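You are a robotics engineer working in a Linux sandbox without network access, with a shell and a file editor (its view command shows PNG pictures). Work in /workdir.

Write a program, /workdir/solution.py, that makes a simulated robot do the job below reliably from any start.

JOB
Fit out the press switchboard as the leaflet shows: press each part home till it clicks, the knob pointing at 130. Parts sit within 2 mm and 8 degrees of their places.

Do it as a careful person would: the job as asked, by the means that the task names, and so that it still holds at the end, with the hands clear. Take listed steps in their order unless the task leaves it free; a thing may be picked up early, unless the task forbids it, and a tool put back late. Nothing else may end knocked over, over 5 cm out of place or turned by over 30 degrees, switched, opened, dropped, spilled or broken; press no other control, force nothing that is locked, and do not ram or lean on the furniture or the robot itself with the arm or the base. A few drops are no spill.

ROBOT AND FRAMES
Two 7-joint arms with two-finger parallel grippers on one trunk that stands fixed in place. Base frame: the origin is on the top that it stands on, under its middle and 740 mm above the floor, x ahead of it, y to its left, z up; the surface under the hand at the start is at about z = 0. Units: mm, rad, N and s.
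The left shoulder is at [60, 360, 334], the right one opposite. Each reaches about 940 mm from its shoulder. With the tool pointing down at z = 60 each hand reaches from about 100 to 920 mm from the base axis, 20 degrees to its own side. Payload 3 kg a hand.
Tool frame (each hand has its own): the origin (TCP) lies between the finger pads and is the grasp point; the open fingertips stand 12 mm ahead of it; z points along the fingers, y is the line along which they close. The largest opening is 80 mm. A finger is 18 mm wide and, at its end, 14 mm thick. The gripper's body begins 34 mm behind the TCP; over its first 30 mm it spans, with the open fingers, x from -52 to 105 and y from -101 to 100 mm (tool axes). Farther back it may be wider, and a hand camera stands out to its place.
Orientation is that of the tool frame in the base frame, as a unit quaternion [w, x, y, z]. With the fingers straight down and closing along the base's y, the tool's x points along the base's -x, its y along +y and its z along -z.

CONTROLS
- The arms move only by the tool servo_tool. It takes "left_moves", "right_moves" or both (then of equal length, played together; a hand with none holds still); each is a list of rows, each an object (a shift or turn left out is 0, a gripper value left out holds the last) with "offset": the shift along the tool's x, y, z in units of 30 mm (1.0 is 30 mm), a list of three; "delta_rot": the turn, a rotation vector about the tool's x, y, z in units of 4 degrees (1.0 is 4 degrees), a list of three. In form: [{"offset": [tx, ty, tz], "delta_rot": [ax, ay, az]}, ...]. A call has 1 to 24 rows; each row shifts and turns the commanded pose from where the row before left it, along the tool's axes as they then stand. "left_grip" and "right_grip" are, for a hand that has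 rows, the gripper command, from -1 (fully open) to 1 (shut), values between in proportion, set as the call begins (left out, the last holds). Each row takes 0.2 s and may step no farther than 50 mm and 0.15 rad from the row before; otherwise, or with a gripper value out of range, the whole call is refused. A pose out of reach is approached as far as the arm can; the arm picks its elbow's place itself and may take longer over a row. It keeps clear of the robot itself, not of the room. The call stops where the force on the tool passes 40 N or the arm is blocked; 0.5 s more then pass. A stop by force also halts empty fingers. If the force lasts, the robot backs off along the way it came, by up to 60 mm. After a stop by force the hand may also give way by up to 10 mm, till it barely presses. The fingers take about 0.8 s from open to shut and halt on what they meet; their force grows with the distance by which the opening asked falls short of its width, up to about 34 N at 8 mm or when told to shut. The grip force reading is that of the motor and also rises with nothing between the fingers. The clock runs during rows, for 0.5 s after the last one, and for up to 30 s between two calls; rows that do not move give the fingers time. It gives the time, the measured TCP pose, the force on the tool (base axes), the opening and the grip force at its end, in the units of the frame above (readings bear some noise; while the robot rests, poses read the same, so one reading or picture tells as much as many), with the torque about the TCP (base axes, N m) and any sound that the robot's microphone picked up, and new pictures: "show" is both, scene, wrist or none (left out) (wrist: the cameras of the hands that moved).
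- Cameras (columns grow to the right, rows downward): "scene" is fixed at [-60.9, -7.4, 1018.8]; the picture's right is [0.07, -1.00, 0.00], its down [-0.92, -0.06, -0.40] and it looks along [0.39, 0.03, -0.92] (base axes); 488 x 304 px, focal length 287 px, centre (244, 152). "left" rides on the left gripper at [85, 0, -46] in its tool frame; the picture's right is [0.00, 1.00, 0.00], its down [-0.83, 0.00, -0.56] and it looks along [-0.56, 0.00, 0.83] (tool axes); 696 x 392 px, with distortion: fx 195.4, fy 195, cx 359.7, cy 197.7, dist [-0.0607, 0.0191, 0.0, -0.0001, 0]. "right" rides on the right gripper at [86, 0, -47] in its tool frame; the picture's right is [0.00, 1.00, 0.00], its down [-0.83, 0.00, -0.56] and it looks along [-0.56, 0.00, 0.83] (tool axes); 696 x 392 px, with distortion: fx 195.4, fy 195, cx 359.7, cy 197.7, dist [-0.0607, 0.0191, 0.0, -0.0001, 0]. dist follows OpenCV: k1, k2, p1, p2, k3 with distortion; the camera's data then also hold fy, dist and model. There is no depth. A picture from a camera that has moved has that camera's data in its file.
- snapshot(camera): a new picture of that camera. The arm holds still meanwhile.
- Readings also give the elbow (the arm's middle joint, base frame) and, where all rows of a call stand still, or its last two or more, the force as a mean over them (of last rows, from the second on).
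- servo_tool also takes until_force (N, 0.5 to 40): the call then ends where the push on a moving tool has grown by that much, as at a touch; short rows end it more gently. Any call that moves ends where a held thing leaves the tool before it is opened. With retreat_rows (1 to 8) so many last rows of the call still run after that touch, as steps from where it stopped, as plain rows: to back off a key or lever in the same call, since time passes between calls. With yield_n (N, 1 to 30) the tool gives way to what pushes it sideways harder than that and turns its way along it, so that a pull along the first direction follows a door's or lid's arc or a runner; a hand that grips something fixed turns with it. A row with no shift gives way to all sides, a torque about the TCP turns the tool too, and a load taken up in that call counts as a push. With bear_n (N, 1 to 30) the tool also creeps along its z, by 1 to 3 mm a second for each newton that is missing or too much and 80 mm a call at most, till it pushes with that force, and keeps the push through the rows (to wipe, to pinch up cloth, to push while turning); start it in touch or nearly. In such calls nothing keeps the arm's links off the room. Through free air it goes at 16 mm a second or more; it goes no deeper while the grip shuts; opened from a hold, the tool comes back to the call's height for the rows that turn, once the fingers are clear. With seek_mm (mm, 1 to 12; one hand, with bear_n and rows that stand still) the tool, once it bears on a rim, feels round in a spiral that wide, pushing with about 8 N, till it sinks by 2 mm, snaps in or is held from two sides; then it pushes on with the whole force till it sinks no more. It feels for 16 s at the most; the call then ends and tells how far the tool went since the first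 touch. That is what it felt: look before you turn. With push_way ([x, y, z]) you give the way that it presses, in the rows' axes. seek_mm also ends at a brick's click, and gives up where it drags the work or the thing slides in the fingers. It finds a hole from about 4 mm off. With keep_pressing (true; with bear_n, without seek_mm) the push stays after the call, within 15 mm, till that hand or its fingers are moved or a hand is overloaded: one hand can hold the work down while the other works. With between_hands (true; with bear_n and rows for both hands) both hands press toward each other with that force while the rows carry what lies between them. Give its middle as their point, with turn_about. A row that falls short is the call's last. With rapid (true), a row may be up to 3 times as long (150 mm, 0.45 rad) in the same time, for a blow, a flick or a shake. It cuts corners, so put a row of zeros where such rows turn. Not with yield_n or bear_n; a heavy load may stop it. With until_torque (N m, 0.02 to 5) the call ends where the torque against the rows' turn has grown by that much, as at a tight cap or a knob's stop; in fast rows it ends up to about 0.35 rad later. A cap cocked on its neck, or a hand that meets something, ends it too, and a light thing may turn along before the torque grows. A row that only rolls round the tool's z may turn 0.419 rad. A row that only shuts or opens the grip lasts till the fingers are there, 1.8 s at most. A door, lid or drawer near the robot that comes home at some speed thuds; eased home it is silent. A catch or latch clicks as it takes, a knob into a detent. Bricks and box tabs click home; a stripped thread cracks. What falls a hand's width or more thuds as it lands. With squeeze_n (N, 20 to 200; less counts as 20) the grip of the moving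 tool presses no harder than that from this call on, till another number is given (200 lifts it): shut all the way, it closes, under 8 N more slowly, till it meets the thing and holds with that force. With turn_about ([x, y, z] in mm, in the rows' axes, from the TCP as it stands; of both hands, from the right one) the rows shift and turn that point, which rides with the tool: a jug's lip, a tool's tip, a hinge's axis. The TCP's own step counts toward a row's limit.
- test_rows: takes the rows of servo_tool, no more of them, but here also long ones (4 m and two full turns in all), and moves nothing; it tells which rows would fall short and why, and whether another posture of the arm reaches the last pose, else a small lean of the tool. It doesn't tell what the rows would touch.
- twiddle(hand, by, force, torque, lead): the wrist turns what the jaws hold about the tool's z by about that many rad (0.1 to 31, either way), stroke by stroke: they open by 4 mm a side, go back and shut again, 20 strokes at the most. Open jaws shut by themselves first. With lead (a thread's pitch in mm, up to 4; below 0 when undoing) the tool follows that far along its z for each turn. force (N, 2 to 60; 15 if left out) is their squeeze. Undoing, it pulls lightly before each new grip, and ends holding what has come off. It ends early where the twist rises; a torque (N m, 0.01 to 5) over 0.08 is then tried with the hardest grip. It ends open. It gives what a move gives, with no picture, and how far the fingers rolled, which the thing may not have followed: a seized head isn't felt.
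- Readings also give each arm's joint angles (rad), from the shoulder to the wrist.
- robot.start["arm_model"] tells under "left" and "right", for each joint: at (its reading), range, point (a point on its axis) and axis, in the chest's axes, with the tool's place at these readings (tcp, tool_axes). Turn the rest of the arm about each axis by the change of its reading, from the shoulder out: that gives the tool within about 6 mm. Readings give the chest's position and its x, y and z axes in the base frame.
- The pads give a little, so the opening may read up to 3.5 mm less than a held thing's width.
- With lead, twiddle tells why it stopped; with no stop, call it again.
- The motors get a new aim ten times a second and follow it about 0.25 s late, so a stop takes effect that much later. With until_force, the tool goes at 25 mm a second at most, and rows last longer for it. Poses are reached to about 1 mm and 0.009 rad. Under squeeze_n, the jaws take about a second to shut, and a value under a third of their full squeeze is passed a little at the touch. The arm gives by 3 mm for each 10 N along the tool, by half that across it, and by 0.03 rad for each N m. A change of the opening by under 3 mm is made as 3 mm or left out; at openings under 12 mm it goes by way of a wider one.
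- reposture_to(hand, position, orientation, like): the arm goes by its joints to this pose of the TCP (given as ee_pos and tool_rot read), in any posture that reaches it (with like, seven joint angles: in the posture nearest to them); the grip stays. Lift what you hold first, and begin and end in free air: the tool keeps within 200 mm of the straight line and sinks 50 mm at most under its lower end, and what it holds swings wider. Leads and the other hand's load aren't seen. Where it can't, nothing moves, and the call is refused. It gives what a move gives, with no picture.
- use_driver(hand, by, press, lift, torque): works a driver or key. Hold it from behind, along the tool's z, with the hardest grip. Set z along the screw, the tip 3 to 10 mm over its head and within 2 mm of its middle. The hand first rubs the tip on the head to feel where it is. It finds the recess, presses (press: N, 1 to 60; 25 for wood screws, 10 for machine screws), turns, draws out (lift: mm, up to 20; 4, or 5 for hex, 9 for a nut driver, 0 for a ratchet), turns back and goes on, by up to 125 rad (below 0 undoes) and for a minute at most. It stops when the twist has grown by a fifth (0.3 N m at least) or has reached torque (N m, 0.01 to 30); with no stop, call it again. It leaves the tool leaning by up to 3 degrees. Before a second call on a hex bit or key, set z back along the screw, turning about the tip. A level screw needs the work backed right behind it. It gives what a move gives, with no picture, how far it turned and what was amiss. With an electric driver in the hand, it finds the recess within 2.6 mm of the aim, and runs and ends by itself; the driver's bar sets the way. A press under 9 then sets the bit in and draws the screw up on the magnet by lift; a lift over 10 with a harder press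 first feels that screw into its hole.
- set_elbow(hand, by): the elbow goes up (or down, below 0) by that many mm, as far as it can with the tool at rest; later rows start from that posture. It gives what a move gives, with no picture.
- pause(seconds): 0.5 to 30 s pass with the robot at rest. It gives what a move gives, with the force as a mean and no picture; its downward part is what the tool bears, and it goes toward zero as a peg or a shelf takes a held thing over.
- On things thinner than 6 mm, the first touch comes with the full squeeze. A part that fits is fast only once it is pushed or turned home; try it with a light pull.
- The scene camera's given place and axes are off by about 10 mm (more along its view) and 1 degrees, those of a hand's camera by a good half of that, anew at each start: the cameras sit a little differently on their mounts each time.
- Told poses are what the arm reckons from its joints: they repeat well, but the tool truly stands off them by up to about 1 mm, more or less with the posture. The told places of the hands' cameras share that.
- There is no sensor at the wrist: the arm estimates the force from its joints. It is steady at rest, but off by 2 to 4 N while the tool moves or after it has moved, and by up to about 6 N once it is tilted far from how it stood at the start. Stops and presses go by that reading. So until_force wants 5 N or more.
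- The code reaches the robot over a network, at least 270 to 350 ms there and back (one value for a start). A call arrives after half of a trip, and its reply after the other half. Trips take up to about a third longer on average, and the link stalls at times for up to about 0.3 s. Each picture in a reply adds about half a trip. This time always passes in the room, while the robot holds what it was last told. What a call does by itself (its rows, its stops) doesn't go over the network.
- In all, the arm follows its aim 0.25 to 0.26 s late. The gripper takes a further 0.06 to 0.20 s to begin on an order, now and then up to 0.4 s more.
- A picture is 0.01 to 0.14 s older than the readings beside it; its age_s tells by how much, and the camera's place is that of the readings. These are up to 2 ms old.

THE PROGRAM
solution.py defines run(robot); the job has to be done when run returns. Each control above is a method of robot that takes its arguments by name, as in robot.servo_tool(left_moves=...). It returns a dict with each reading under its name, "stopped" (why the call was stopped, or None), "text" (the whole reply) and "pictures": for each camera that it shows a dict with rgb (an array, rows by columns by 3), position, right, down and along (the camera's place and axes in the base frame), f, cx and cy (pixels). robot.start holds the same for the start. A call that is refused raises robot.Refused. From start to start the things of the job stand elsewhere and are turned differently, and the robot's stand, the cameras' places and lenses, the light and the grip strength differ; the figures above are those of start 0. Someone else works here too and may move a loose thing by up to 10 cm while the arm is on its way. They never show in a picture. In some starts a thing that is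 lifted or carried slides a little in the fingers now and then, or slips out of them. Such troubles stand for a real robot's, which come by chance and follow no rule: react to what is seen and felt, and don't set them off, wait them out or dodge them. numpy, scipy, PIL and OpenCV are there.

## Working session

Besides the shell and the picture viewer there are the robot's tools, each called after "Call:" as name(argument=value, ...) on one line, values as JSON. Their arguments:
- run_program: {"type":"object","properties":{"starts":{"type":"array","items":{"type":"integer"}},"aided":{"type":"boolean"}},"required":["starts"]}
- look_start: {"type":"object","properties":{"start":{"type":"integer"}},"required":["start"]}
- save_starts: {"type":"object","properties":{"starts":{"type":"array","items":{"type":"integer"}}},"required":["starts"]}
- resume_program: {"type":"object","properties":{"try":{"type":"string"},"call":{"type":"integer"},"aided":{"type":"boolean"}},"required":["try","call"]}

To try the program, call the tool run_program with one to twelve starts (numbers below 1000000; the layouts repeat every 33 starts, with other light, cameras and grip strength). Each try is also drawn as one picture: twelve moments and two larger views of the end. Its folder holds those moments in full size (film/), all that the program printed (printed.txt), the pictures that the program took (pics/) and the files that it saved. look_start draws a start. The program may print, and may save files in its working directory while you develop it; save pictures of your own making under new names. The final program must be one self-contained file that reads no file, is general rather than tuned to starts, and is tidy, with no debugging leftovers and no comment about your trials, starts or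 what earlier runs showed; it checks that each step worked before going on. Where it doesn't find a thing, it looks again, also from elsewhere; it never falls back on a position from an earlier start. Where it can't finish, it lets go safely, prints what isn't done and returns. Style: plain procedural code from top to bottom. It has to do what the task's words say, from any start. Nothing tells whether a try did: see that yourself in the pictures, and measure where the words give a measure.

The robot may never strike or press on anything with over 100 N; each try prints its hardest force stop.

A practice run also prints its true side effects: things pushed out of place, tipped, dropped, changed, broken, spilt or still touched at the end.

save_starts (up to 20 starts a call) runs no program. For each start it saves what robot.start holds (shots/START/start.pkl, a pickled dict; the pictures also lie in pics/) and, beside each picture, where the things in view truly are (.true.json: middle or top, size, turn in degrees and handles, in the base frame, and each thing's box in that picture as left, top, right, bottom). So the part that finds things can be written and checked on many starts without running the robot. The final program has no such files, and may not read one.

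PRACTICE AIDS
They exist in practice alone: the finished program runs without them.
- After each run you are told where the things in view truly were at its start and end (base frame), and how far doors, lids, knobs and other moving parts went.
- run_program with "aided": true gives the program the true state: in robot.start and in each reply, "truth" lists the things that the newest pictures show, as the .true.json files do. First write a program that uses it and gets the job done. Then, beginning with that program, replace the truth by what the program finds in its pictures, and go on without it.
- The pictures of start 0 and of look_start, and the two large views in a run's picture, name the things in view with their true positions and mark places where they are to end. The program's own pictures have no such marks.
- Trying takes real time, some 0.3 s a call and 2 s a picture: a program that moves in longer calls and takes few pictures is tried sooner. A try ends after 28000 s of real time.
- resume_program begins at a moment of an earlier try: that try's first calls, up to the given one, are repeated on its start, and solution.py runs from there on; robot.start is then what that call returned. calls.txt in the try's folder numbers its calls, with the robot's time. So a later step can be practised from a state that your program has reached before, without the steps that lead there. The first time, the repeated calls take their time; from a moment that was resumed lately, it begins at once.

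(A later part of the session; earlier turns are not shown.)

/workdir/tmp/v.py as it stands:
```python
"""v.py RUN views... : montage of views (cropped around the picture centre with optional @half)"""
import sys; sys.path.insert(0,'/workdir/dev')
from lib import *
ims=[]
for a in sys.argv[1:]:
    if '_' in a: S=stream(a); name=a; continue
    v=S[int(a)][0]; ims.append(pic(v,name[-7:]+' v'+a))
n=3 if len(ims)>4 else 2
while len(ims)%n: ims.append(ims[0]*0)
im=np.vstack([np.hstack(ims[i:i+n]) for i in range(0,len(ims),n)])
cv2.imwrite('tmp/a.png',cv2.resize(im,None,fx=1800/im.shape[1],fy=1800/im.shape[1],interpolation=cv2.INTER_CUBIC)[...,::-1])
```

```bash
cd /workdir; cut -c1-220 runs/041_start218/log.txt | tail -60; cat tmp/sq0.txt tmp/sq1.txt; ps aux | grep simplan | head
```

```text
[458|40|v49]   touched [-0.   0.2  2.8] [0.  0.1 0.1] [] stopped in row 10 (right hand): the force on the tool changed by as much as was asked; the commanded pose now lies on the row's line, as far along as the tool got 
[461|40|v49]     heard snap press_home seat_part
[461|40|v49]   pressed [ 1.  -0.3 -0.8] [ 0.1 -0.  -0. ] ['snap'] None [-0.7, 0.3, 18.0]
[463|43|v49] plans relay ['right w36 cost 1.8 b54>c36 az-90']
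[473|43|v50]   still relay 0.51 65 [-0.5 -0.2 -0.1] [-0.  -0.  -0.5]
[479|43|v50]   at pick [ 0.1 -0.1 -0.4] [0.  0.  0.1] None [0.3, 2.2, 4.2]
[482|43|v50]   gripped 35.8 36.0 [0.4, 2.2, 4.3]
[483|43|v50]   lifted [ 0.1 -0.2 14. ] [0.1 0.1 0.1] None [1.1, 1.6, 1.9]
[485|44|v50]   carry True [[351.0, -132.0, 178.0], [384.0, -187.0, 178.0], [406.0, -246.0, 178.0], [418.0, -308.0, 178.0], [419.0, -370.0, 178.0], [410.0, -432.0, 143.0]]
[496|44|v51]   in hand 0.55 95 
[496|44|v51]   board 0.47 [-0.7 -0.6 -0.2] [-0.   0.   0.1] far 0.47 [-1.  -0.7 -0.1] [-0.   0.   0.2] 
[500|44|v51]   at lead [-0.7  0.2 -0.5] [-0.2  0.   0. ] None
[508|44|v51]   pushed [ 1.2 -0.3  3.2] [-0.4  0.5 -0.2] [] stopped in row 10 (right hand): it sank and bears again, or is held from two sides; the commanded pose is now the measured one a turn about the tool's z of: [4.8
[521|44|v51]   touched [ 0.2 -0.1  3.2] [-0.1  0.  -0. ] [] stopped in row 11 (right hand): the force on the tool changed by as much as was asked; the commanded pose now lies on the row's line, as far along as the tool g
[526|44|v51]     heard snap press_home seat_part
[526|44|v51]   pressed [-0.1 -0.8 -1. ] [ 0.1  0.1 -0. ] ['snap'] None [-4.2, 3.4, 30.0]
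[527|54|v51] plans timer ['right w44 cost 4.8 b30>b30 az30 lay [  40. -309.   34.] [-0.  1. -0.] THEN right w44 cost 1.7 b50>c40 az-90']
[545|54|v52]   still timer 0.44 51 [-0.2 -0.2 -0.1] [-0.1 -0.  -0.5]
[551|54|v52]   at pick [ 0.3  0.5 -0.3] [ 0.2 -0.   0.2] None [-3.4, 1.9, 3.8]
[554|54|v52]   gripped 43.8 44.0 [-2.9, 1.1, 3.2]
[555|54|v52]   lifted [-0.3  0.2 14.3] [0.2 0.  0.2] None [-2.0, 1.8, 1.0]
[557|54|v52]   carry True [[502.0, -268.0, 221.0], [519.0, -348.0, 221.0], [521.0, -432.0, 221.0], [508.0, -515.0, 221.0], [481.0, -597.0, 221.0], [438.0, -673.0, 221.0], [382.0, -742.0, 130.0]]
[575|54|v52]   laid [ 0.2 -0.2  0.9] [-0.1  0.1  0. ] stopped in row 6 (right hand): the force on the tool changed by as much as was asked; the commanded pose now lies on the row's line, as far along as the tool got
[594|55|v55] measured timer right 0.46 (array([  19.8, -320.6,   33.5]), array([0., 1., 0.]), [206, 170, 130, 84, 78, 64, 47, -11])
[594|57|v55] plans timer ['right w44 cost 1.7 b50>c40 az-90']
[602|57|v56]   still timer 0.36 25 [ 0.1 -0.5 -0. ] [ 0.  -0.  -0.7]
[602|57|v56]   still red lamp 0.44 27 [-0.4 -0.2 -0. ] [-0.   0.  -0.4]
[602|57|v56]   still green lamp 0.30 6 [-0.1 -0.6 -0. ] [ 0. -0.  0.]
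[602|57|v56]   still knob 0.00 0 [0. 0. 0.] [0. 0. 0.]
[602|57|v56]   still cover 0.48 41 [ 0.  -0.5 -0. ] [-0.   0.  -0.1]
[608|57|v56]   at pick [ 0.1 -0.4  0.3] [-0.   0.1 -0.2] None [-0.8, 1.7, 3.6]
[611|57|v56]   gripped 43.8 44.0 [-1.1, 1.2, 3.2]
[612|57|v56]   lifted [-0.3  0.2 14.5] [-0.   0.  -0.1] None [-2.3, 0.3, 1.6]
[614|57|v56]   carry True [[384.0, -713.0, 167.0], [394.0, -678.0, 167.0], [402.0, -643.0, 167.0], [408.0, -609.0, 167.0], [411.0, -576.0, 167.0], [411.0, -544.0, 167.0], [410.0, -514.0, 152.0]]
[626|57|v57]   in hand 0.40 60 
[626|57|v57]   board 0.58 [-0.9 -0.8 -0. ] [-0.1  0.   0.1] far 0.58 [-1.3 -1.1 -0. ] [-0.1  0.   0.1] 
[631|57|v57]   at lead [-0.7  0.5 -0.3] [-0.1  0.3 -0.2] None
[639|57|v57]   pushed [1.7 0.  2.8] [ 0.7  0.8 -0.9] [] stopped in row 10 (right hand): it sank and bears again, or is held from two sides; the commanded pose is now the measured one a turn about the tool's z of: [4.712,
[653|57|v57]   touched [0.  0.1 3.2] [-0.1  0.  -0. ] [] stopped in row 11 (right hand): the force on the tool changed by as much as was asked; the commanded pose now lies on the row's line, as far along as the tool got 
[655|57|v57]     heard snap press_home seat_part
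[655|57|v57]   pressed [ 0.  -0.5 -0.7] [-0.2  0.1 -0. ] ['snap'] None [-4.9, 2.7, 18.5]
[657|58|v57] plans red lamp ['none']
[657|59|v57] stuck red lamp
[674|60|v60] measured red lamp right 0.44 (array([ -89. , -178.5,   22.8]), array([0.8, 0.6, 0.1]), [79])
[690|61|v63] measured green lamp right 0.43 (array([-111.8, -314.3,   22.5]), array([0.4, 0.9, 0.1]), [81])
[709|63|v67] measured knob right 0.48 (array([-125.3, -362.5,   22.6]), array([ 0., -0., -1.]), [202, 90, 88, 83, 83, -19, -48])
[725|64|v70] measured cover right 0.59 (array([  53. , -209.2,   22.7]), array([-0., -0., -1.]), [226, 226, 98, 98, 33, 33, -48, -48])
[725|64|v70] plans red lamp ['none']
[725|65|v70] stuck red lamp
[739|66|v73] measured red lamp right 0.45 (array([ -89.3, -178.5,   22.8]), array([0.9, 0.5, 0.1]), [89])
[753|67|v76] measured green lamp right 0.46 (array([-111.5, -314.3,   22.8]), array([0.6, 0.8, 0.1]), [84])
[775|69|v80] measured knob right 0.49 (array([-124.9, -362.2,   22.4]), array([ 0., -0., -1.]), [207, 83, 81, 80, 42, -19, -39])
[792|71|v83] measured cover right 0.59 (array([  52.9, -209.1,   22.7]), array([ 0.,  0., -1.]), [227, 227, 102, 102, 30, 30, -24, -24])
[792|71|v83] plans red lamp ['none']
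[792|71|v83] stuck red lamp
[807|72|v86] measured red lamp right 0.45 (array([ -89.2, -178.4,   22.8]), array([1. , 0.2, 0.1]), [83])
[821|73|v89] measured green lamp right 0.45 (array([-111.6, -314.4,   22.7]), array([0.9, 0.4, 0.1]), [84])
[844|75|v93] measured knob right 0.48 (array([-125. , -362.3,   22.4]), array([ 0., -0., -1.]), [207, 105, 103, 101, 66, -17, -33])
[861|77|v96] measured cover right 0.59 (array([  52.8, -209.3,   22.7]), array([ 0.,  0., -1.]), [227, 227, 104, 104, 72, 72, -70, -70])
[861|77|v96] plans red lamp ['none']
0_1 ok 16 280s F! (F10) F6 (R7) (T2) (F8) F5 R4 T0 (Rl8) Rl4 (Gl8) Gl4 K4 C! C6
2_1 ok 17 175s F5 F! (F7) F5 R! (R7) R2 T7 Rl5 Gl6 K! (K21) (K7) K! (K6) K2 C4
4_1 ok 26 514s F! (R6) T! (F7) F4 (F7) F! (F7) F4 R4 (T5) T3 (Rl9) Rl4 Gl! (Gl24) (Gl24) (Gl24) (Gl24) Gl! Gl! (Gl10) Gl! Gl6 K3 C4
6_1 ok 20 85s (T5) (F8) F5 (F10) F5 (R7) R3 T2 (Rl8) Rl5 (Gl7) Gl! (Gl10) Gl5 (K17) (K7) K1 C! (C5) C1
8_1 ok 28 156s F! (F6) F4 (F7) F! F6 (R8) R3 T! (T29) (T6) T! T5 (K23) (Rl7) Rl4 Gl! Gl5 (K6) K! (K24) (K22) K! (K23) (K21) (K8) K4 C3
10_1 ok 22 105s F! (F7) F4 (F10) F! (F6) F5 (R3) R2 (T8) T0 Rl4 (Gl7) Gl! (Gl15) Gl7 K! (K23) (K22) (K6) K2 C5
12_1 ok 15 43s F5 (F11) F5 R! (R5) R! (R5) R3 (T5) T2 Rl6 (Gl8) Gl5 K5 C4
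14_1 ok 13 48s (F9) F4 (T5) (F7) F5 (R5) R4 T0 (Rl7) Rl5 Gl6 K3 C1
16_1 ok 15 49s F5 (F6) F4 (R7) R2 T1 Rl5 Gl! (Gl27) (Gl12) Gl5 (K6) K2 (C5) C3
18_1 ok 24 106s (F7) F! (F10) F6 (F11) F! F7 (R5) R! R7 (T4) T2 Rl! (Rl12) Rl5 Gl! (Gl24) Gl! (Gl7) Gl5 K3 (C26) (C7) C4
20_1 ok 16 97s (F9) F5 (R5) (F6) F5 R2 T! T1 Rl3 Gl6 K! (K25) (K22) (K6) K2 C1
22_1 ok 18 64s (F6) F4 (F5) F4 (R2) R2 (T11) T2 Rl! (Rl7) Rl4 (Gl8) Gl5 (K7) K3 (C24) (C7) C1
1_1 ok 30 924s (R6) F! F4 (F8) F4 R5 (T4) T1 (Rl8) Rl5 (Gl8) Gl! (Gl24) (Gl24) (Gl24) (Gl24) (Gl24) (Gl24) (Gl24) (Gl24) (Gl24) (Gl24) (Gl24) (Gl24) (Gl24) Gl! (Gl9) Gl4 K3 C1
3_1 ok 24 120s (T3) (F7) F5 (F9) F4 R! (R10) R3 T2 (Rl10) Rl5 Gl5 K! (K8) K! (K7) K! (K21) K! (K16) (K5) K1 (C4) C4
5_1 ok 18 83s F5 (F6) F! F! F7 (R4) R2 T! T3 Rl! (Rl7) Rl4 (Gl9) Gl6 (K21) (K6) K3 C2
7_1 ok 16 54s F7 (T2) (F7) F4 R6 T1 Rl! (Rl11) Rl4 Gl! Gl6 (K5) K2 (C21) (C4) C3
9_1 ok 18 58s (F9) F5 (F9) F5 (R6) R3 T0 (Rl8) Rl! (Rl23) (Rl11) Rl! (Rl8) Rl! Rl5 Gl5 K3 C1
11_1 ok 19 65s (F11) F7 (F12) F4 (R8) R! (R7) R3 T4 Gl! (Rl11) Rl! (Rl11) Rl5 Gl5 K4 C! (C6) C4
13_1 ok 17 56s (F9) F6 (F11) F7 (R9) R2 T6 (Rl7) Rl4 Gl! (Gl9) Gl5 K! (K16) K6 (C6) C4
15_1 ok 12 28s (F7) F4 (F10) F4 R5 (T8) T1 Rl4 (Gl8) Gl5 K4 C3
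17_1 FAIL 9 26s (F10) F6 (F15) F6 R! NONE NONE NONE NONE
19_1 ok 14 36s (F11) F6 (F12) F6 (R9) R2 (T4) T2 (Rl8) Rl5 Gl6 K3 C! C5
21_1 ok 15 38s (F7) F5 (F7) F5 (R5) R2 T! T4 Rl! Rl4 (Gl8) Gl5 (K6) K2 C4
23_1 ok 17 68s (F6) F5 (F7) F4 (R3) R2 (T5) T2 (Rl7) Rl4 (Gl23) (Gl11) Gl6 (K7) K3 (C4) C1
25_1 ok 15 50s (F7) F! (R8) (F7) F4 (F9) F5 R3 (T4) T2 Rl8 (Gl13) Gl5 K3 C1
27_1 ok 18 103s (F8) F4 (T4) F7 (R6) R2 T2 (Rl9) Rl4 (Gl10) Gl5 (K25) (K23) (K8) K! (K6) K1 C2
29_1 ok 12 29s (F11) F6 (F11) F5 (R6) R2 T3 Rl6 (Gl12) Gl5 K2 C1
agent    12591  0.0  0.0   4320  2640 ?        S    02:31   0:00 grep simplan
```

```bash
cd /workdir
cat dev/lib.py; cat dev/p2_models.py; python tmp/v.py 041_start218 58 59 60 2>&1 | tail -3
```

```text
import sys; sys.path.insert(0,'/workdir/dev')
from data import *
import time,re
globals().update(NS:=code('p1_geom','devtools','p2_models','p3_arm','p4_vision','p5_plan','p6_task'))
np.set_printoptions(precision=2,suppress=True,linewidth=170)
NS['log']=lambda job,*w: print(*w)
def stream(run):
    out=[None]
    with open(glob.glob('/workdir/runs/'+run)[0]+'/views.pkl','rb') as f:
        while True:
            try: v,j=pickle.load(f)
            except EOFError: return out
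            v['rgb']=v['rgb'].astype(np.float32); j.update(reserved=[],failed=[],hands=HANDS,heard=[],ways={}); [p.setdefault('misses',0) for p in j['parts']]; out.append((v,j))
def pic(v,text=''):
    im=(255*(v['rgb']/255)**0.8).astype(np.uint8); cv2.putText(im,text,(3,16),0,.55,(255,255,0),1); return im
def overlay(job,view,shapes,frame,others,half=None,sc=2,reach=2,at=None,text=''):
    cam=camera_of(job,view); e=outline(view,cam,shapes,frame,others,2.5)
    im=(255*(view['rgb']/255)**0.75).astype(np.uint8); o=np.zeros(2)
    if half:
        c=np.round(project(view,cam,frame[:3,3] if at is None else at)); o=c-half
        im=cv2.getRectSubPix(im,(2*half+1,2*half+1),(float(c[0]),float(c[1])))
    im=cv2.resize(im,None,fx=sc,fy=sc,interpolation=cv2.INTER_CUBIC)
    if len(e['points']):
        off,cl=find_edges(view,e,reach)
        for p,a,b in zip(e['pixels'],off,cl):
            q=np.round((p-o+.5)*sc-.5).astype(int)
            cv2.circle(im,(int(q[0]),int(q[1])),1,(0,255,255) if abs(a)<0.7 and b>.25 else (255,0,255),-1)
    cv2.putText(im,text,(2,12),0,0.42,(255,255,0),1)
    return im

# ---------------------------------------------------------------- shapes

def solid(points, colour):
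    """A convex solid of one colour."""
    hull = ConvexHull(points)
    points = np.asarray(points, float)[hull.vertices]
    middle = (points.min(0) + points.max(0)) / 2
    return {"points": points, "planes": np.unique(hull.equations.round(5), axis=0), "colour": colour,
            "middle": middle, "radius": np.linalg.norm(points - middle, axis=1).max()}


def box(x, y, z0, z1, colour, at=(0, 0), edge=0.0):
    """A box of x by y between two heights, its edges rounded by edge."""
    core = lattice((edge - x / 2, x / 2 - edge), (edge - y / 2, y / 2 - edge), (z0 + edge, z1 - edge))
    bulge = unit([way for way in lattice(*[(-1, 0, 1)] * 3) if way.any()]) * edge * 1.03
    return solid((core[:, None] + bulge).reshape(-1, 3) + [*at, 0], colour)


def prism(outline, z0, z1, colour, at=(0, 0)):
    return solid([[x + at[0], y + at[1], z] for x, y in outline for z in (z0, z1)], colour)


def lathe(profile, colour, at=(0, 0), sides=24):
    """A round solid from (diameter, height) pairs."""
    angles = np.arange(sides) * 2 * np.pi / sides
    grow = 2 / (1 + np.cos(np.pi / sides))
    return solid([[at[0] + grow * d / 2 * np.cos(a), at[1] + grow * d / 2 * np.sin(a), z]
                  for d, z in profile for a in angles], colour)


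def bevelled(x, y, cut=3.5):
    return [(sx * (x / 2 - a), sy * (y / 2 - cut + a)) for sx in (-1, 1) for sy in (-1, 1) for a in (0, cut)]


def pins(places):
    return [lathe([(3.6, 0), (3.6, -10), (2.4, -11)], "brass", at, 8) for at in places]


def lamp(colour):
    return [lathe([(22, 0), (20.3, 13.5), (18, 16.5), (13, 18)], colour),
            lathe([(12.2, 0), (12.2, -9.5), (10, -11)], "brass")]


# Each part in its own frame: the origin on the face that it sits on, the axes those of the switchboard.
RELAY_PINS, TIMER_PINS = [(10, 8), (10, -8), (-10, 0)], [(12, 13), (12, -13), (-12, 6), (-12, -6)]
SHAPES = {
    "fuse": [box(60, 24, 0, 8, "white", edge=1.5), box(44, 14.4, 5, 26, "white", edge=2.5)]
    + [box(9.6, 2.2, -11, 0, "brass", (x, 0), 0.6) for x in (-19, 19)],
    "relay": [box(36, 30, 0, 42, "orange", edge=2), prism([(10.5, 0), (-8.5, 9), (-8.5, -9)], 41.5, 42.4, "white"),
              box(0.7, 24, 15, 27, "label", (-17.9, 0))] + pins(RELAY_PINS),
    "timer": [box(44, 44, 0, 56, "blue", edge=2), lathe([(33, 55.5), (33, 56.3)], "white"),
              prism([(15.7, 0), (-0.8, 2.9), (-0.8, -2.9)], 56, 56.5, "red"), box(0.7, 36, 22, 34, "label", (-21.9, 0))]
    + pins(TIMER_PINS),
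    "red lamp": lamp("red"),
    "green lamp": lamp("green"),
    "knob": [lathe([(32, 0.2), (32, 12), (30, 18.5), (28, 19.7)], "black"), lathe([(27, 19), (27, 20)], "face"),
             lathe([(31, 0), (31, 1)], "face"), box(11.7, 2.6, 19, 20.3, "white", (7.8, 0)),
             lathe([(6.6, -0.1), (6.6, 1)], "hole", sides=12)],
    "cover": [box(29, 59, 0, 22, "yellow", edge=0.6), box(23, 53, -0.1, 0, "hollow")]}
ROUND = ("red lamp", "green lamp", "knob")
HULLS = {kind: solid(np.vstack([shape["points"] for shape in shapes]), None) for kind, shapes in SHAPES.items()}
# How each part shows from afar: its hue, the height of its middle and its area.
LOOKS = {"fuse": ("grey", 21, 1150), "relay": ("orange", 25, 1650), "timer": ("blue", 34, 2400),
         "red lamp": ("red", 18, 350), "green lamp": ("green", 18, 400), "knob": ("grey", 17, 520),
         "cover": ("yellow", 23, 1900)}
# The directions, in a part's own frame, that point down when it lies on a flat top.
SIDES = [(1, 0, 0), (-1, 0, 0), (0, 1, 0), (0, -1, 0)]
RESTS = {"fuse": [(0, 0.961, 0.276), (0, -0.961, 0.276), (0, 0, 1)], "relay": SIDES + [(0, 0, 1)],
         "timer": SIDES + [(0, 0, 1), (0, 0, -1)], "red lamp": [(0.998, 0, 0.07), (0, 0, 1)],
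         "green lamp": [(0.998, 0, 0.07), (0, 0, 1)], "knob": [(1, 0, 0), (0, 0, 1), (0, 0, -1)],
         "cover": SIDES + [(0, 0, 1), (0, 0, -1)]}

# The switchboard's frame lies on the table under its middle. The seats stand in the leaflet's order.
SEATS = [("fuse", (40, 62, 66)), ("fuse", (40, 112, 66)), ("relay", (45, -10, 66)), ("timer", (45, -92, 66)),
         ("red lamp", (-48, 112, 65)), ("green lamp", (-48, 62, 65)), ("knob", (-52, -10, 55)),
         ("cover", (-52, -92, 52))]
MAT_TOP, STAND_TOP, PANEL_TOP, SOCKET_TOP = 12.0, 26.0, 52.0, 66.0
STANDS = [(36, 30, (60, 300)), (44, 44, (60, 210)), (64, 26, (-55, 205)), (64, 26, (-55, 270)),
          (24, 24, (-65, -200)), (24, 24, (-65, -260))]
SLOTS = [(40 + x, y) for y in (62, 112) for x in (-19, 19)]
HOLES = [(45 + x, y - 10) for x, y in RELAY_PINS] + [(45 + x, y - 92) for x, y in TIMER_PINS]
PANEL = box(190, 280, MAT_TOP - 1, PANEL_TOP, "panel", edge=3)
FITTINGS = ([prism(bevelled(68, 28), PANEL_TOP, SOCKET_TOP, "white", (40, y)) for y in (62, 112)]
            + [prism(bevelled(42, 36), PANEL_TOP, SOCKET_TOP, "brown", (45, -10)),
               prism(bevelled(50, 50), PANEL_TOP, SOCKET_TOP, "brown", (45, -92)),
               box(21.5, 50, PANEL_TOP, 66, "white", (-52, -92), 1),
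               lathe([(6, PANEL_TOP), (6, 64.5)], "brass", (-52, -10))]
            + [lathe([(24, PANEL_TOP), (24, 65)], "panel", (-48, y)) for y in (62, 112)])
MARKS = ([box(10.5, 3, 65.5, 66.1, "hole", at) for at in SLOTS]
         + [lathe([(4, 65.5), (4, 66.1)], "hole", at, 10) for at in HOLES]
         + [lathe([(13.6, 64.5), (13.6, 65.4)], "hole", (-48, y)) for y in (62, 112)]
         + [lathe([(15.6, PANEL_TOP), (15.6, 54.2)], "brass", (-52, -10))]
         + [lathe([(8.2, 66), (8.2, 67.6)], "brass", (-52, y - 92), 12) for y in (-16, 0, 16)])
SWITCHBOARD = [PANEL] + FITTINGS + MARKS
UNDERLAY = [box(280, 760, 0, MAT_TOP, "mat")] + [box(x, y, MAT_TOP, STAND_TOP, "wood", at) for x, y, at in STANDS]
LEAFLET = solid(carry(pose([165, 0, 0], about(1, np.radians(27))), lattice((0, 5), (-480, 60), (0, 300))), "label")
TRAY = (-158, 490, 0), (188, 835, 41)
SHORTS = [((190, 205, 0), (380, 245, 48)), ((150, 242, 0), (380, 290, 74)), ((147, 285, 0), (380, 350, 90)),
          ((166, 345, 0), (380, 405, 96)), ((198, 345, 0), (380, 465, 120))]


def middle_of(kind, at):
    return carry(at, HULLS[kind]["middle"])


def rest_ways(kind, down):
    """The part's resting directions; those of a round part turned toward a given one."""
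    spin = about(2, np.arctan2(down[1], down[0]) if kind in ROUND else 0.0)
    return unit(RESTS[kind]) @ spin.T


def on_panel(board, place, margin=0):
    return np.all(np.abs(carry(inverse(board), place)[:2]) - margin < [95, 140])


def ground_under(board, place):
    local = carry(inverse(board), place)
    height = PANEL_TOP if on_panel(board, place) else MAT_TOP * np.all(np.abs(local[:2]) < [140, 380])
    return carry(board, [local[0], local[1], height])[2]


def laid(kind, rot, down, place, ground):
    """The pose nearest to rot in which a direction of the part points down, its middle over a place on the ground."""
    rot = Rotation.align_vectors([-UP], [rot @ down])[0].as_matrix() @ rot
    origin = place - rot @ HULLS[kind]["middle"]
    return pose([origin[0], origin[1], ground + (HULLS[kind]["points"] @ down).max()], rot)


def bounds(shape, frame):
    return block(shape["points"].min(0), shape["points"].max(0), frame)


def part_blocks(kind, at):
    return [bounds(shape, at) for shape in SHAPES[kind] if np.ptp(shape["points"], axis=0).min() > 1.5]


def obstacles(job, without=None, give=0):
    """Blocks for the bench, the camera's post, the wall with its shelf and all that stands on the bench.

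    The shorts and the leaflet, whose outlines are rough, may be taken to give way by some mm.
    """
    board = job["board"]
    blocks = [block([-300, -1500, -60], [900, 1500, 0 if board is None else board[2, 3]]),
              block([-110, -45, 0], [85, 45, 120]), block([-200, -25, 0], [10, 35, 1100])]
    if board is None:
        return blocks + [block([150, -1500, 0], [900, 1500, 130]), block([540, -1500, 0], [900, 1500, 270]),
                         block([670, -1500, 0], [900, 1500, 900]), block([360, -1500, 665], [900, 1500, 900])]
    blocks += [block([355, -1500, 0], [500, 1500, 1200], board), block([50, -510, 665], [400, 510, 1000], board),
               block([-900, -1500, 0], [500, -1150, 1200], board)]
    bracket = board @ pose([150, 0, 667], about(1, np.radians(35)))
    blocks += [block([0, y - 30, -10], [280, y + 30, 100], bracket) for y in (-378, 378)]
    blocks += [bounds(shape, board) for shape in UNDERLAY + [PANEL] + FITTINGS]
    leaflet = board @ pose([142 + min(give, 22), 0, 0], about(1, np.radians(27)))
    blocks += [block([0, -480, 0], [60, 60, 300], leaflet), block(*TRAY, board)]
    blocks += [block(np.add(low, [give, 0, 0]), high - give * UP, board) for low, high in SHORTS]
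    for part in job["parts"]:
        if part is not without and part["pose"] is not None:
            blocks += part_blocks(part["kind"], part["pose"])
    return blocks


def airspace(job):
    """The obstacles for moves through the air: also a layer in which a loose part might lie anywhere."""
    return obstacles(job) + [block([-300, -1500, -60], [900, 1500, 75])]
```

```bash
cd /workdir; cat tmp/simplan.py; cat tmp/v.py; ls runs/041_start218
```

```text
"""simplan.py layouts [seed]: planner only, perfect execution; with a seed, parts get thrown about at random"""
import sys,copy; sys.path.insert(0,'/workdir/dev')
from lib import *
import os
NS['log']=(lambda job,*w: print('     ',*w)) if os.environ.get('TALK') else (lambda job,*w: None)
ST=pickle.load(open('/workdir/tmp/states.pkl','rb'))
def throw(job,part,near,rng,far=110):
    kind=part['kind']
    for _ in range(200):
        a=rng.uniform(0,7); p=near+rng.uniform(0,far)*np.array([np.cos(a),np.sin(a),0])
        ways=unit(RESTS[kind]); way=ways[rng.integers(len(ways))]
        at=laid(kind,Rotation.random(random_state=rng).as_matrix(),way,p,ground_under(job['board'],p))
        pts=np.vstack([carry(f,h*lattice(*[np.linspace(-1,1,5)]*3)) for f,h in part_blocks(kind,at)])
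        b=carry(inverse(job['board']),p)
        if clearance(pts,standing(obstacles(job,part),ground_under(job['board'],p)))>0.5 and to_feet(p)>140 and b[1]>-500 and b[0]>-380:
            part['pose']=at; return
def sim(job,rng=None):
    job=copy.deepcopy(job); seq=[]; t0=time.time()
    if rng:
        for k in rng.choice(8,3): throw(job,job['parts'][k],middle_of(job['parts'][k]['kind'],job['parts'][k]['pose']),rng)
    def move1(job,kind):
        part,leg=next_leg(job,kind)
        if not leg: seq.append('NONE'); pickle.dump(job,open('/workdir/tmp/stuck_%s.pkl'%TAG,'wb')); return False
        if os.environ.get('TALK'): print(part['kind'],describe(job,leg))
        tag=part['kind'].split()[0][0].upper()+('l' if 'lamp' in part['kind'] else '')
        if 'shift' in leg: part['pose']=leg['target']; seq.append(tag+'~')
        elif rng and rng.random()<0.12:
            throw(job,part,np.array([*(leg['pick'][:2,3]+rng.random()*(leg['target'][:2,3]-leg['pick'][:2,3])),0]),rng,80); seq.append(tag+'!')
        elif leg['seated']: part['pose'],part['seated']=leg['target'],True; seq.append('%s%.0f'%(tag,leg['cost']))
        else: part['pose']=resting_poses(job['board'],part['kind'],leg['target'])[0]; seq.append('(%s%.0f)'%(tag,leg['cost']))
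        return True
    NS['make_a_move']=move1; NS['forget']=lambda *a: None
    while job['to do'] and fit_part(job,job['to do'][0][0]): job['to do'].pop(0)
    if job['to do']: pickle.dump(job,open('/workdir/tmp/stuck_%s.pkl'%TAG,'wb'))
    print(TAG,'FAIL' if job['to do'] else 'ok',len(seq),'%.0fs'%(time.time()-t0),' '.join(seq),flush=True)
if __name__=='__main__':
    for n in eval(sys.argv[1]):
        seed=int(sys.argv[2]) if len(sys.argv)>2 else None; TAG='%d_%s'%(n,seed)
        try: sim(ST[n],None if seed is None else np.random.default_rng([n,seed]))
        except Exception: import traceback; print(TAG,'CRASH',traceback.format_exc()[-400:],flush=True)
"""v.py RUN views... : montage of views (cropped around the picture centre with optional @half)"""
import sys; sys.path.insert(0,'/workdir/dev')
from lib import *
ims=[]
for a in sys.argv[1:]:
    if '_' in a: S=stream(a); name=a; continue
    v=S[int(a)][0]; ims.append(pic(v,name[-7:]+' v'+a))
n=3 if len(ims)>4 else 2
while len(ims)%n: ims.append(ims[0]*0)
im=np.vstack([np.hstack(ims[i:i+n]) for i in range(0,len(ims),n)])
cv2.imwrite('tmp/a.png',cv2.resize(im,None,fx=1800/im.shape[1],fy=1800/im.shape[1],interpolation=cv2.INTER_CUBIC)[...,::-1])
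calls.txt
film
film.png
log.txt
pics
printed.txt
solution.py
views.pkl
```

```bash
cd /workdir; pkill -f simplan.py; export OMP_NUM_THREADS=1 OPENBLAS_NUM_THREADS=1; python tmp/v.py 041_start218 58 59 60 56; cat dev/p3_arm.py
```

```text
# ---------------------------------------------------------------- the arms' geometry

SHOULDER = {"left": np.array([60.0, 360.0, 334.0]), "right": np.array([60.0, -360.0, 334.0])}
SENSE = {"left": np.array([-1, 1, -1, 1, -1, 1, -1.0]), "right": np.ones(7)}
MIRROR = {"left": np.array([1, -1, 1]), "right": np.ones(3)}
UPPER_ARM, FOREARM, WRIST = np.array([82.5, 0, 316]), np.array([-82.5, 0, 384]), np.array([-88.0, 0, 207])
JOINT_LOW = np.array([-2.862, -1.728, -2.862, 0.105, -2.862, -0.576, -3.648])
JOINT_HIGH = np.array([2.862, 1.728, 2.862, 3.037, 2.862, 2.6, 2.077])
PARKED = np.array([-1.1, -0.65, 0.0, 2.4, 0.0, 1.39, -0.8])
CAMERA = pose([85, 0, -46], np.array([[0, 1, 0], [-0.8266, 0, -0.5628], [-0.5628, 0, 0.8266]]).T)

# Balls (x, y, z, radius) that cover the right arm's links, each in the frame that it rides on; the left is mirrored.
LINK_BALLS = [np.array(balls, float) for balls in (
    [[-85, 0, -290, 91], [-10, 0, -280, 91], [0, 0, -190, 66], [0, 0, -110, 64]],
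    [[0, -60, -10, 66], [0, 60, 0, 66], [0, 0, 0, 62]],
    [[0, 15, 85, 62], [0, 0, 165, 60], [20, 15, 240, 62], [82, 52, 316, 60], [82, -52, 316, 60]],
    [[-65, -15, 75, 62], [-82, 0, 160, 58]],
    [[0, 45, -160, 48], [0, 80, -85, 42], [0, 70, 0, 56], [0, 0, 0, 56]],
    [[-88, 0, -20, 52], [-88, 0, 25, 48], [-88, 0, 65, 46]],
    [[0, y, z, 30] for y in (-78, -39, 0, 39, 78) for z in (-58, -98)]
    + [[0, -65, -142, 30], [0, 65, -142, 30], [-32, 0, -66, 26], [88, 0, -64, 25], [50, 0, -86, 12]]
    + [[0, y, z, 15] for y in (-52, -18, 18, 52) for z in (-22, 0)])]
RADII = np.concatenate([balls[:, 3] for balls in LINK_BALLS])
LINK_OF = np.concatenate([[i] * len(balls) for i, balls in enumerate(LINK_BALLS)])
WRIST_BALL = np.nonzero(LINK_OF == 4)[0][-1]
SELF_PAIRS = np.nonzero(LINK_OF[None] >= LINK_OF[:, None] + np.where(LINK_OF[:, None] < 2, 3, 4))


def hand_points(width):
    """Points on the two fingers, opened to this width, and on the rest of the hand, in the tool frame."""
    sections = [(12, 7, 0, 13), (9.5, 9, 0, 14), (2, 9, 0, 14), (-6, 9, 0, 15), (-15, 10, 9, 21), (-25, 10.5, 12, 26),
                (-34, 10.5, 2, 26)]
    fingers = np.vstack([lattice((-x, 0, x), side * (width / 2 + np.linspace(inner, outer, 3)), [z])
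                         for z, x, inner, outer in sections for side in (-1, 1)])
    along = np.linspace(-102, 102, 17)
    ring = np.linspace(0, 2 * np.pi, 12, endpoint=False)
    body = np.vstack([
        lattice((-17, 0, 17), along, [-34]), lattice((-20, 20), along, (-42, -58, -75, -92, -110)),
        lattice((-52, -42, -33), (-17, -6, 6, 17), [-46]), lattice([-52], (-17, -6, 6, 17), (-58, -70, -83)),
        carry(pose([88, 0, -63], CAMERA[:3, :3]), lattice((-15, 0, 15), (-13, 0, 13), (-13, 0, 13))),
        [[35, 0, -88], [50, 0, -82], [65, 0, -76]],
        np.column_stack([44 * np.cos(ring), 44 * np.sin(ring), np.full(12, -116)])])
    return fingers, body


def link_frames(hand, joints):
    """Places and axes of the links, from the foot to the tool, for postures (n, 7)."""
    q = np.atleast_2d(joints) * SENSE[hand]
    shoulder = np.broadcast_to(SHOULDER[hand], (len(q), 3))
    first = about(2, q[:, 0])
    upper = first @ about(1, q[:, 1]) @ about(2, q[:, 2])
    elbow = shoulder + upper @ UPPER_ARM
    fore = upper @ about(1, q[:, 3])
    wrist = elbow + fore @ FOREARM
    fifth = fore @ about(2, q[:, 4])
    sixth = fifth @ about(1, q[:, 5])
    return [(shoulder, np.broadcast_to(np.eye(3), first.shape)), (shoulder, first), (shoulder, upper), (elbow, fore),
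            (wrist, fifth), (wrist, sixth), (wrist + sixth @ WRIST, sixth @ about(2, q[:, 6]))]


def tool_pose(hand, joints):
    place, rot = link_frames(hand, joints)[-1]
    return pose(place[0], rot[0])


def ball_places(hand, joints):
    return np.concatenate([place[:, None] + (balls[:, :3] * MIRROR[hand]) @ rot.transpose(0, 2, 1)
                           for (place, rot), balls in zip(link_frames(hand, joints), LINK_BALLS)], 1)


def postures(hand, tool, steps=72):
    """All postures that reach a tool pose, for a row of angles of the last joint."""
    q7 = np.linspace(JOINT_LOW[6] + 0.08, JOINT_HIGH[6] - 0.08, steps) * SENSE[hand][6]
    sixth = tool[:3, :3] @ about(2, -q7)
    reach = tool[:3, 3] - sixth @ WRIST - SHOULDER[hand]
    a, b = np.linalg.norm(UPPER_ARM), np.linalg.norm(FOREARM)
    cos_bend = ((reach ** 2).sum(1) - a * a - b * b) / (2 * a * b)
    q4 = np.arccos(np.clip(cos_bend, -1, 1)) + np.arctan2(82.5, 316) + np.arctan2(82.5, 384)
    in_fore = about(1, -q4) @ UPPER_ARM + FOREARM
    in_sixth = np.einsum("nji,nj->ni", sixth, reach)
    sin5 = -in_sixth[:, 1] / in_fore[:, 0]
    valid = (np.abs(cos_bend) < 1) & (np.abs(sin5) < 1)
    q4, q7, sixth, in_fore, in_sixth, sin5 = (v[valid] for v in (q4, q7, sixth, in_fore, in_sixth, sin5))
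    found = []
    for q5 in (np.arcsin(sin5), np.pi - np.arcsin(sin5)):
        q6 = np.arctan2(in_fore[:, 0] * np.cos(q5), in_fore[:, 2]) - np.arctan2(in_sixth[:, 0], in_sixth[:, 2])
        upper = sixth @ about(1, -q6) @ about(2, -q5) @ about(1, -q4)
        for s in (1, -1):
            found.append(np.column_stack([
                np.arctan2(s * upper[:, 1, 2], s * upper[:, 0, 2]), s * np.arccos(np.clip(upper[:, 2, 2], -1, 1)),
                np.arctan2(s * upper[:, 2, 1], -s * upper[:, 2, 0]), q4, q5, q6, q7]))
    q = np.vstack(found) * SENSE[hand]
    q[:, :6] = (q[:, :6] + np.pi) % (2 * np.pi) - np.pi
    return q[np.all((q > JOINT_LOW + 0.05) & (q < JOINT_HIGH - 0.05), axis=1)]


def joints_of(job, hand):
    return np.array(job["now"][hand + "_joint angles"])


def other(hand):
    return HANDS[1 - HANDS.index(hand)]


def room_left(hand, joints, blocks, other_joints, links=7):
    """Least distance of the arm's first links from the room, and the room that the arm has from the robot itself."""
    balls = ball_places(hand, joints).astype(np.float32)
    moving = (LINK_OF > 1) & (LINK_OF < links)
    to_room = clearance(balls[:, moving], blocks, RADII[moving])
    i, j = SELF_PAIRS
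    to_self = (np.linalg.norm(balls[:, i] - balls[:, j], axis=2) - RADII[i] - RADII[j]).min(1)
    others = ball_places(other(hand), other_joints)[0].astype(np.float32)
    squares = (balls ** 2).sum(2)[:, :, None] + (others ** 2).sum(1) - 2 * balls @ others.T
    to_other = (np.sqrt(np.maximum(squares, 0)) - RADII[:, None] - RADII - 25 * (LINK_OF > 0)).min((1, 2))
    wrist = balls[:, WRIST_BALL]
    to_shoulder, to_trunk = np.linalg.norm(wrist - SHOULDER[other(hand)], axis=1), np.linalg.norm(wrist[:, :2], axis=1)
    return to_room, np.min([to_self - 10, to_other - 15, to_shoulder - 262, to_trunk - 203], axis=0)


def to_feet(places):
    """How far some places are from the nearer arm's foot, on the level."""
    return np.min([np.linalg.norm((places - foot)[..., :2], axis=-1) for foot in SHOULDER.values()], axis=0)


def off_feet(tools):
    """At which of some tool poses the hand keeps clear of both arms' feet."""
    balls, clear = LINK_BALLS[-1], np.ones(len(tools), bool)
    for shoulder in SHOULDER.values():
        near = np.linalg.norm((tools[:, :3, 3] - shoulder)[:, :2], axis=1) < 280
        places = balls[:, :3] @ tools[near, :3, :3].transpose(0, 2, 1) + tools[near, None, :3, 3] - shoulder
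        for *middle, radius in LINK_BALLS[0]:
            clear[near] &= np.all(np.linalg.norm(places - middle, axis=2) - balls[:, 3] > radius + 22, axis=1)
    return clear


def strain(hand, joints, blocks):
    """How awkward postures are: near limits, stretched, elbow low or close to something. Infinite if unsafe."""
    to_room, to_robot = room_left(hand, joints, blocks, PARKED, links=6)
    margin = np.minimum(joints - JOINT_LOW, JOINT_HIGH - joints)
    frames = link_frames(hand, joints)
    cost = (np.maximum(0, 1 - margin / 0.35) ** 2).sum(1) * 2 + np.maximum(0, 1.2 - joints[:, 3]) * 3
    cost += np.maximum(0, 560 - frames[3][0][:, 2]) / 200 + joints ** 2 @ [0.1, 0, 0.1, 0, 0.05, 0, 0]
    cost += np.maximum(0, 0.4 - joints[:, 5]) * 3
    across = -np.sign(SHOULDER[hand][1]) * frames[4][0][:, 1]
    cost += np.maximum(0, across - 120) / 70 + np.maximum(0, 45 - to_room) / 25 + np.maximum(0, 45 - to_robot) / 25
    return np.where((to_room > 12) & (to_robot > 12), cost, np.inf)


def rated_postures(hand, tools, blocks):
    """The postures at the first of some nearby tool poses from which the rest can be reached, and their strain."""
    costs = later = None
    for tool in tools[::-1]:
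        q = postures(hand, tool)
        own = strain(hand, q, blocks) if len(q) else np.zeros(0)
        if later is not None:
            change = np.abs(q[:, None] - later[None]).max(2)
            onward = np.where(change < 0.7, costs + np.maximum(0, change - 0.3) * 3, np.inf)
            own = np.maximum(own, onward.min(1, initial=np.inf))
        costs, later = own[np.isfinite(own)], q[np.isfinite(own)]
        if not len(later):
            break
    return later, costs


def best_posture(hand, tools, blocks, near=PARKED, pull=0.25):
    """The easiest of those postures, drawn toward a given one, and its cost; None if there is none."""
    q, costs = rated_postures(hand, tools, blocks)
    costs = costs + pull * np.linalg.norm(q - near, axis=1)
    return (q[costs.argmin()], costs.min()) if len(q) else (None, np.inf)


# ---------------------------------------------------------------- moving

def measured(job, hand):
    w, x, y, z = job["now"][hand + "_tool_rot"]
    return pose(job["now"][hand + "_ee_pos"] + job["shift"][hand], Rotation.from_quat([x, y, z, w]).as_matrix())


def opening(job, hand):
    return job["now"][hand + "_gripper_width"]


def let_slip(job, hand):
    """Whether a part that the hand had taken has left it."""
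    return bool(job["held"][hand]) and opening(job, hand) < 0.3 * job["held"][hand]


def note_reply(job, hand, reply, aim):
    """Keep a reply and the pose that the hand is now told to hold; True if it got there."""
    job["now"] = reply
    if reply.get("heard"):
        job["heard"].append(str(reply["heard"]))
        log(job, "    heard", reply["heard"], __import__("sys")._getframe(2).f_code.co_name, __import__("sys")._getframe(3).f_code.co_name)  # DEV
    distance, angle = gap(aim, measured(job, hand))
    arrived = not reply["stopped"] and distance < 4 and angle < 0.04
    job["aim"][hand] = aim if arrived else measured(job, hand)
    return arrived


def rows_through(job, hand, tools):
    steps = [inverse(a) @ b for a, b in zip([job["aim"][hand], *tools], tools)]
    return {hand + "_moves": [{"offset": (step[:3, 3] / 30).tolist(),
                               "delta_rot": (np.degrees(turn_vector(step[:3, :3])) / 4).tolist()} for step in steps]}


def line_to(job, hand, goal, step):
    """Poses on the straight line from the tool's to a goal, about step mm apart."""
    start = job["aim"][hand]
    distance, angle = gap(start, goal)
    count = int(np.clip(np.ceil(max(distance / step, angle / 0.1)), 1, 24))
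    change = np.append(goal[:3, 3] - start[:3, 3], turn_vector(goal[:3, :3] @ start[:3, :3].T))
    return [nudged(start, change * (k + 1) / count, start[:3, 3]) for k in range(count)]


def follow(job, hand, tools, **options):
    """Take the tool through some poses, one a row; True if it got to the last."""
    try:
        return note_reply(job, hand, job["robot"].servo_tool(**rows_through(job, hand, tools), **options), tools[-1])
    except job["robot"].Refused:
        log(job, "rows refused", hand, __import__("sys").exc_info()[1])  # DEV
        return False


def move(job, hand, goal, step=20.0, **options):
    return follow(job, hand, line_to(job, hand, goal, step), **options)


def in_reach(job, hand, goal):
    """Whether the arm itself reckons that it can go straight to a goal."""
    reply = job["robot"].test_rows(**rows_through(job, hand, line_to(job, hand, goal, 10)))
    if "fall short" in reply["text"]: log(job, "out of reach", hand, np.round(joints_of(job, hand), 2).tolist(), goal[:3, 3], reply["text"][:150])  # DEV
    return "fall short" not in reply["text"]


def hold_still(job, hand, rows=1, **options):
    return note_reply(job, hand, job["robot"].servo_tool(**{hand + "_moves": [{}] * rows}, **options), job["aim"][hand])


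def set_opening(job, hand, width, **options):
    hold_still(job, hand, **{hand + "_grip": float(np.clip(1 - width / 40, -1, 1))}, **options)


def ways_free(job, hand, starts, ends, blocks):
    """Which straight ways through the joints keep clear, or as clear as their ends let them.

    A held part also stays low and over the bench.
    """
    share = np.linspace(0, 1, int(np.abs(ends - starts).max() / 0.09) + 3)
    q = (starts[:, None] * (1 - share[:, None]) + ends[:, None] * share[:, None]).reshape(-1, 7)
    rooms = list(room_left(hand, q, blocks, joints_of(job, other(hand))))
    if job["held"][hand]:
        place, rot = link_frames(hand, q)[-1]
        on_board = carry(inverse(job["board"]), place)
        rooms += [clearance((place + rot[:, :, 2] * 10)[:, None], blocks, 40.0),
                  np.minimum(on_board - [-330, -480, 0], [300, 700, 450] - on_board).min(1)]
    free, slope = np.ones(len(starts), bool), 20 * np.maximum(np.abs(ends - starts).max(1, keepdims=True) - 0.5, 0)
    for room, wanted in zip(rooms, (30, 18, 15, 0)):
        room = room.reshape(len(starts), -1)
        easing = np.minimum(room[:, :1] + slope * share, room[:, -1:] + slope * (1 - share)) - 4
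        free &= np.all(room >= np.minimum(wanted, easing), axis=1)
    return free


def shortened(job, hand, path, blocks):
    """A row of postures without those that can be left out; the first is dropped too."""
    if len(path) < 2:
        return []
    free = ways_free(job, hand, np.tile(path[0], (len(path) - 1, 1)), np.array(path[1:]), blocks)
    farthest = np.nonzero(free)[0].max(initial=0) + 1
    return [path[farthest]] + shortened(job, hand, path[farthest:], blocks)


def find_path(job, hand, start, goal, blocks):
    """Postures to go through, the goal last, found by growing trees from both ends; None if there is no way."""
    random, trees = np.random.default_rng(0), ([[start]], [[goal]])
    easy, tried = np.array([0, -0.1, 0, 2.0, 0, 1.1, 0]), set()
    for spread in np.linspace(0.1, 0.7, 10):
        pairs = sorted(set(itertools.product(*(range(len(tree)) for tree in trees))) - tried,
                       key=lambda pair: np.linalg.norm(trees[0][pair[0]][-1] - trees[1][pair[1]][-1]))[:40]
        tried.update(pairs)
        joined = [trees[0][i] + trees[1][j][::-1] for i, j in pairs]
        ends = np.array([(trees[0][i][-1], trees[1][j][-1]) for i, j in pairs]).reshape(-1, 2, 7)
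        free = ways_free(job, hand, ends[:, 0], ends[:, 1], blocks) if pairs else []
        if np.any(free):
            path = min(itertools.compress(joined, free), key=lambda p: np.linalg.norm(np.diff(p, axis=0), axis=1).sum())
            return shortened(job, hand, path, blocks)
        for tree in trees:
            share, lift = random.uniform(0, 1, (2, 50, 1))
            via = start * (1 - share) + goal * share
            via += (easy - via) * lift * [0.3, 1, 0.6, 1, 0.6, 1, 0] + random.normal(0, spread, via.shape)
            tips = np.array([branch[-1] for branch in tree])
            distances, nearest = cKDTree(tips).query(via)
            via = tips[nearest] + (via - tips[nearest]) * np.minimum(1, 1.2 / distances)[:, None]
            via = np.clip(via, JOINT_LOW + 0.15, JOINT_HIGH - 0.15)
            to_room, to_robot = room_left(hand, via, blocks, joints_of(job, other(hand)))
            good = (to_room > 35) & (to_robot > 20) & ways_free(job, hand, tips[nearest], via, blocks)
            tree += [tree[k] + [q] for k, q in zip(nearest[good], via[good])]
    return None


def level_path(job, hand, start, goal, blocks):
    """Postures, the goal last, that carry the tool low and in short steps round the arm's foot; or None."""
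    ends, rots = link_frames(hand, np.array([start, goal]))[-1]
    count = int(max(np.linalg.norm(ends[1] - ends[0]) / 110, np.abs(goal - start).max() / 0.55)) + 2
    first, last = (ends - SHOULDER[hand]) @ [1, 1j, 0]
    for lift, (bulge, droop) in itertools.product((15, 35, 60, 90, 130), ((0, 0), (0.25, 0), (0.25, 0.6))):
        paths, costs = start[None, None], np.zeros(1)
        for share in np.arange(1, count) / count:
            place = first * (last / first) ** share * (1 + bulge * np.sin(np.pi * share))
            place = SHOULDER[hand] * [1, 1, 0] + [place.real, place.imag, ends[:, 2].max() + lift]
            rot = tool_pose(hand, start + (goal - start) * share)[:3, :3]
            ahead = rots[0, :, 2] * (1 - share) + rots[1, :, 2] * share - droop * UP
            options = postures(hand, pose(place, Rotation.align_vectors([ahead], [rot[:, 2]])[0].as_matrix() @ rot))
            to_room, to_robot = room_left(hand, options, blocks, PARKED) if len(options) else (0, 0)
            options = options[(to_room > 25) & (to_robot > 15)].reshape(-1, 7)
            if not len(options):
                break
            totals = costs + ((options[:, None] - paths[:, -1]) ** 2).sum(2)
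            paths, costs = np.concatenate([paths[totals.argmin(1)], options[:, None]], 1), totals.min(1)
        else:
            path = np.vstack([paths[(costs + ((paths[:, -1] - goal) ** 2).sum(1)).argmin()], goal])
            if np.abs(np.diff(path, axis=0)).max() < 1.9 and ways_free(job, hand, path[:-1], path[1:], blocks).all():
                return list(path[1:])
    return None


def glide(job, hand, joints, tool):
    """The tool's way of a move by the joints, gone in rows; given up where the elbow comes near something."""
    start = joints_of(job, hand)
    postures_on_way = np.linspace(start, joints, int(np.abs(joints - start) @ [20, 20, 15, 15, 8, 8, 8]) + 2)[1:]
    tools = [tool_pose(hand, q) for q in postures_on_way[:-1]] + [tool]
    for first in range(0, len(tools), 12):
        arrived = follow(job, hand, tools[first:first + 12], until_force=20)
        if not arrived or room_left(hand, joints_of(job, hand), obstacles(job), PARKED, links=5)[0] < 20:
            log(job, "glide failed", hand, job["now"]["stopped"], brief(measured(job, hand), tools[min(first + 11, len(tools) - 1)]))  # DEV
            return False
    return True


def swing(job, hand, joints, tool):
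    """One move by the joints, halved while the tool would stray far from a straight line."""
    start = joints_of(job, hand)
    places = link_frames(hand, np.linspace(start, joints, 9))[-1][0]
    stray = np.linalg.norm(places - np.linspace(places[0], places[-1], 9), axis=1).max()
    if stray > 150 or places[:, 2].min() < min(places[0, 2], places[-1, 2]) - 35:
        middle = (start + joints) / 2
        if not swing(job, hand, middle, tool_pose(hand, middle)):
            return False
    x, y, z, w = Rotation.from_matrix(tool[:3, :3]).as_quat().tolist()
    try:
        reply = job["robot"].reposture_to(hand=hand, position=(tool[:3, 3] - job["shift"][hand]).tolist(),
                                          orientation=[w, x, y, z], like=joints.tolist())
    except job["robot"].Refused:
        log(job, "refused", hand, np.round(start, 2).tolist(), np.round(joints, 2).tolist(), __import__("sys").exc_info()[1])  # DEV
        return glide(job, hand, joints, tool)
    if reply["stopped"]:  # DEV
        log(job, "swing stopped", hand, np.round(joints, 2), reply[hand + "_joint angles"], reply["stopped"])  # DEV
    return note_reply(job, hand, reply, tool)


def is_parked(job, hand):
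    return np.abs(joints_of(job, hand) - PARKED).max() < 0.4


def park(job, hand):
    for _ in range(4):
        if is_parked(job, hand) or travel(job, hand, PARKED):
            return
        move(job, hand, shifted(job["aim"][hand], np.clip(400 - job["aim"][hand][2, 3], 0, 60) * UP), until_force=15)


def travel(job, hand, joints, tool=None):
    """Bring the arm to a posture through free air, the other arm parked first; True if it got there."""
    if joints is not PARKED:
        park(job, other(hand))
    if not is_parked(job, other(hand)) and room_left(hand, joints, [], joints_of(job, other(hand)))[1] < 18:
        log(job, "other arm in the way", hand)  # DEV
        return False
    way = job, hand, joints_of(job, hand), joints, airspace(job)
    path = job["held"][hand] and level_path(*way) or find_path(*way)
    if job["held"][hand]: log(job, "  carry", level_path(*way) is not None, path and [tool_pose(hand, q)[:3, 3].round().tolist() for q in path])  # DEV
    if path is None:
        log(job, "no path", hand, np.round(joints_of(job, hand), 2).tolist(), np.round(joints, 2).tolist())  # DEV
        return False
    tools = [tool_pose(hand, q) for q in path[:-1]] + [tool_pose(hand, joints) if tool is None else tool]
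    for q, at in zip(path, tools):
        before = joints_of(job, hand)
        if not swing(job, hand, q, at):
            if job["now"]["stopped"] and not let_slip(job, hand):
                swing(job, hand, before, tool_pose(hand, before))
            return False
    return True


def viewpoints(job, hand, eye, target, blocks):
    """Ways to hold the camera at eye with the target in view and clear of the fingers, the easiest first."""
    ahead = unit(np.asarray(target, float) - eye)
    base = unit(np.cross(ahead, [0.3, 1, 0.1]))
    found = []
    for roll in np.arange(12) * np.pi / 6:
        right = turn(ahead * roll) @ base
        for nod in (0.05, 0.4):
            camera = pose(eye, np.column_stack([right, np.cross(ahead, right), ahead]) @ about(0, -nod))
            tool = camera @ inverse(CAMERA)
            tool[:3, :3] = turn(turn_vector(tool[:3, :3]))
            hand_balls = LINK_BALLS[-1]
            if clearance(carry(tool, hand_balls[:, :3]), blocks, hand_balls[:, 3]) < 22:
                continue
            joints, cost = best_posture(hand, [tool], blocks, joints_of(job, hand))
            if joints is not None:
                found.append((cost + nod, joints, tool))
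    return sorted(found, key=lambda way: way[0])
```

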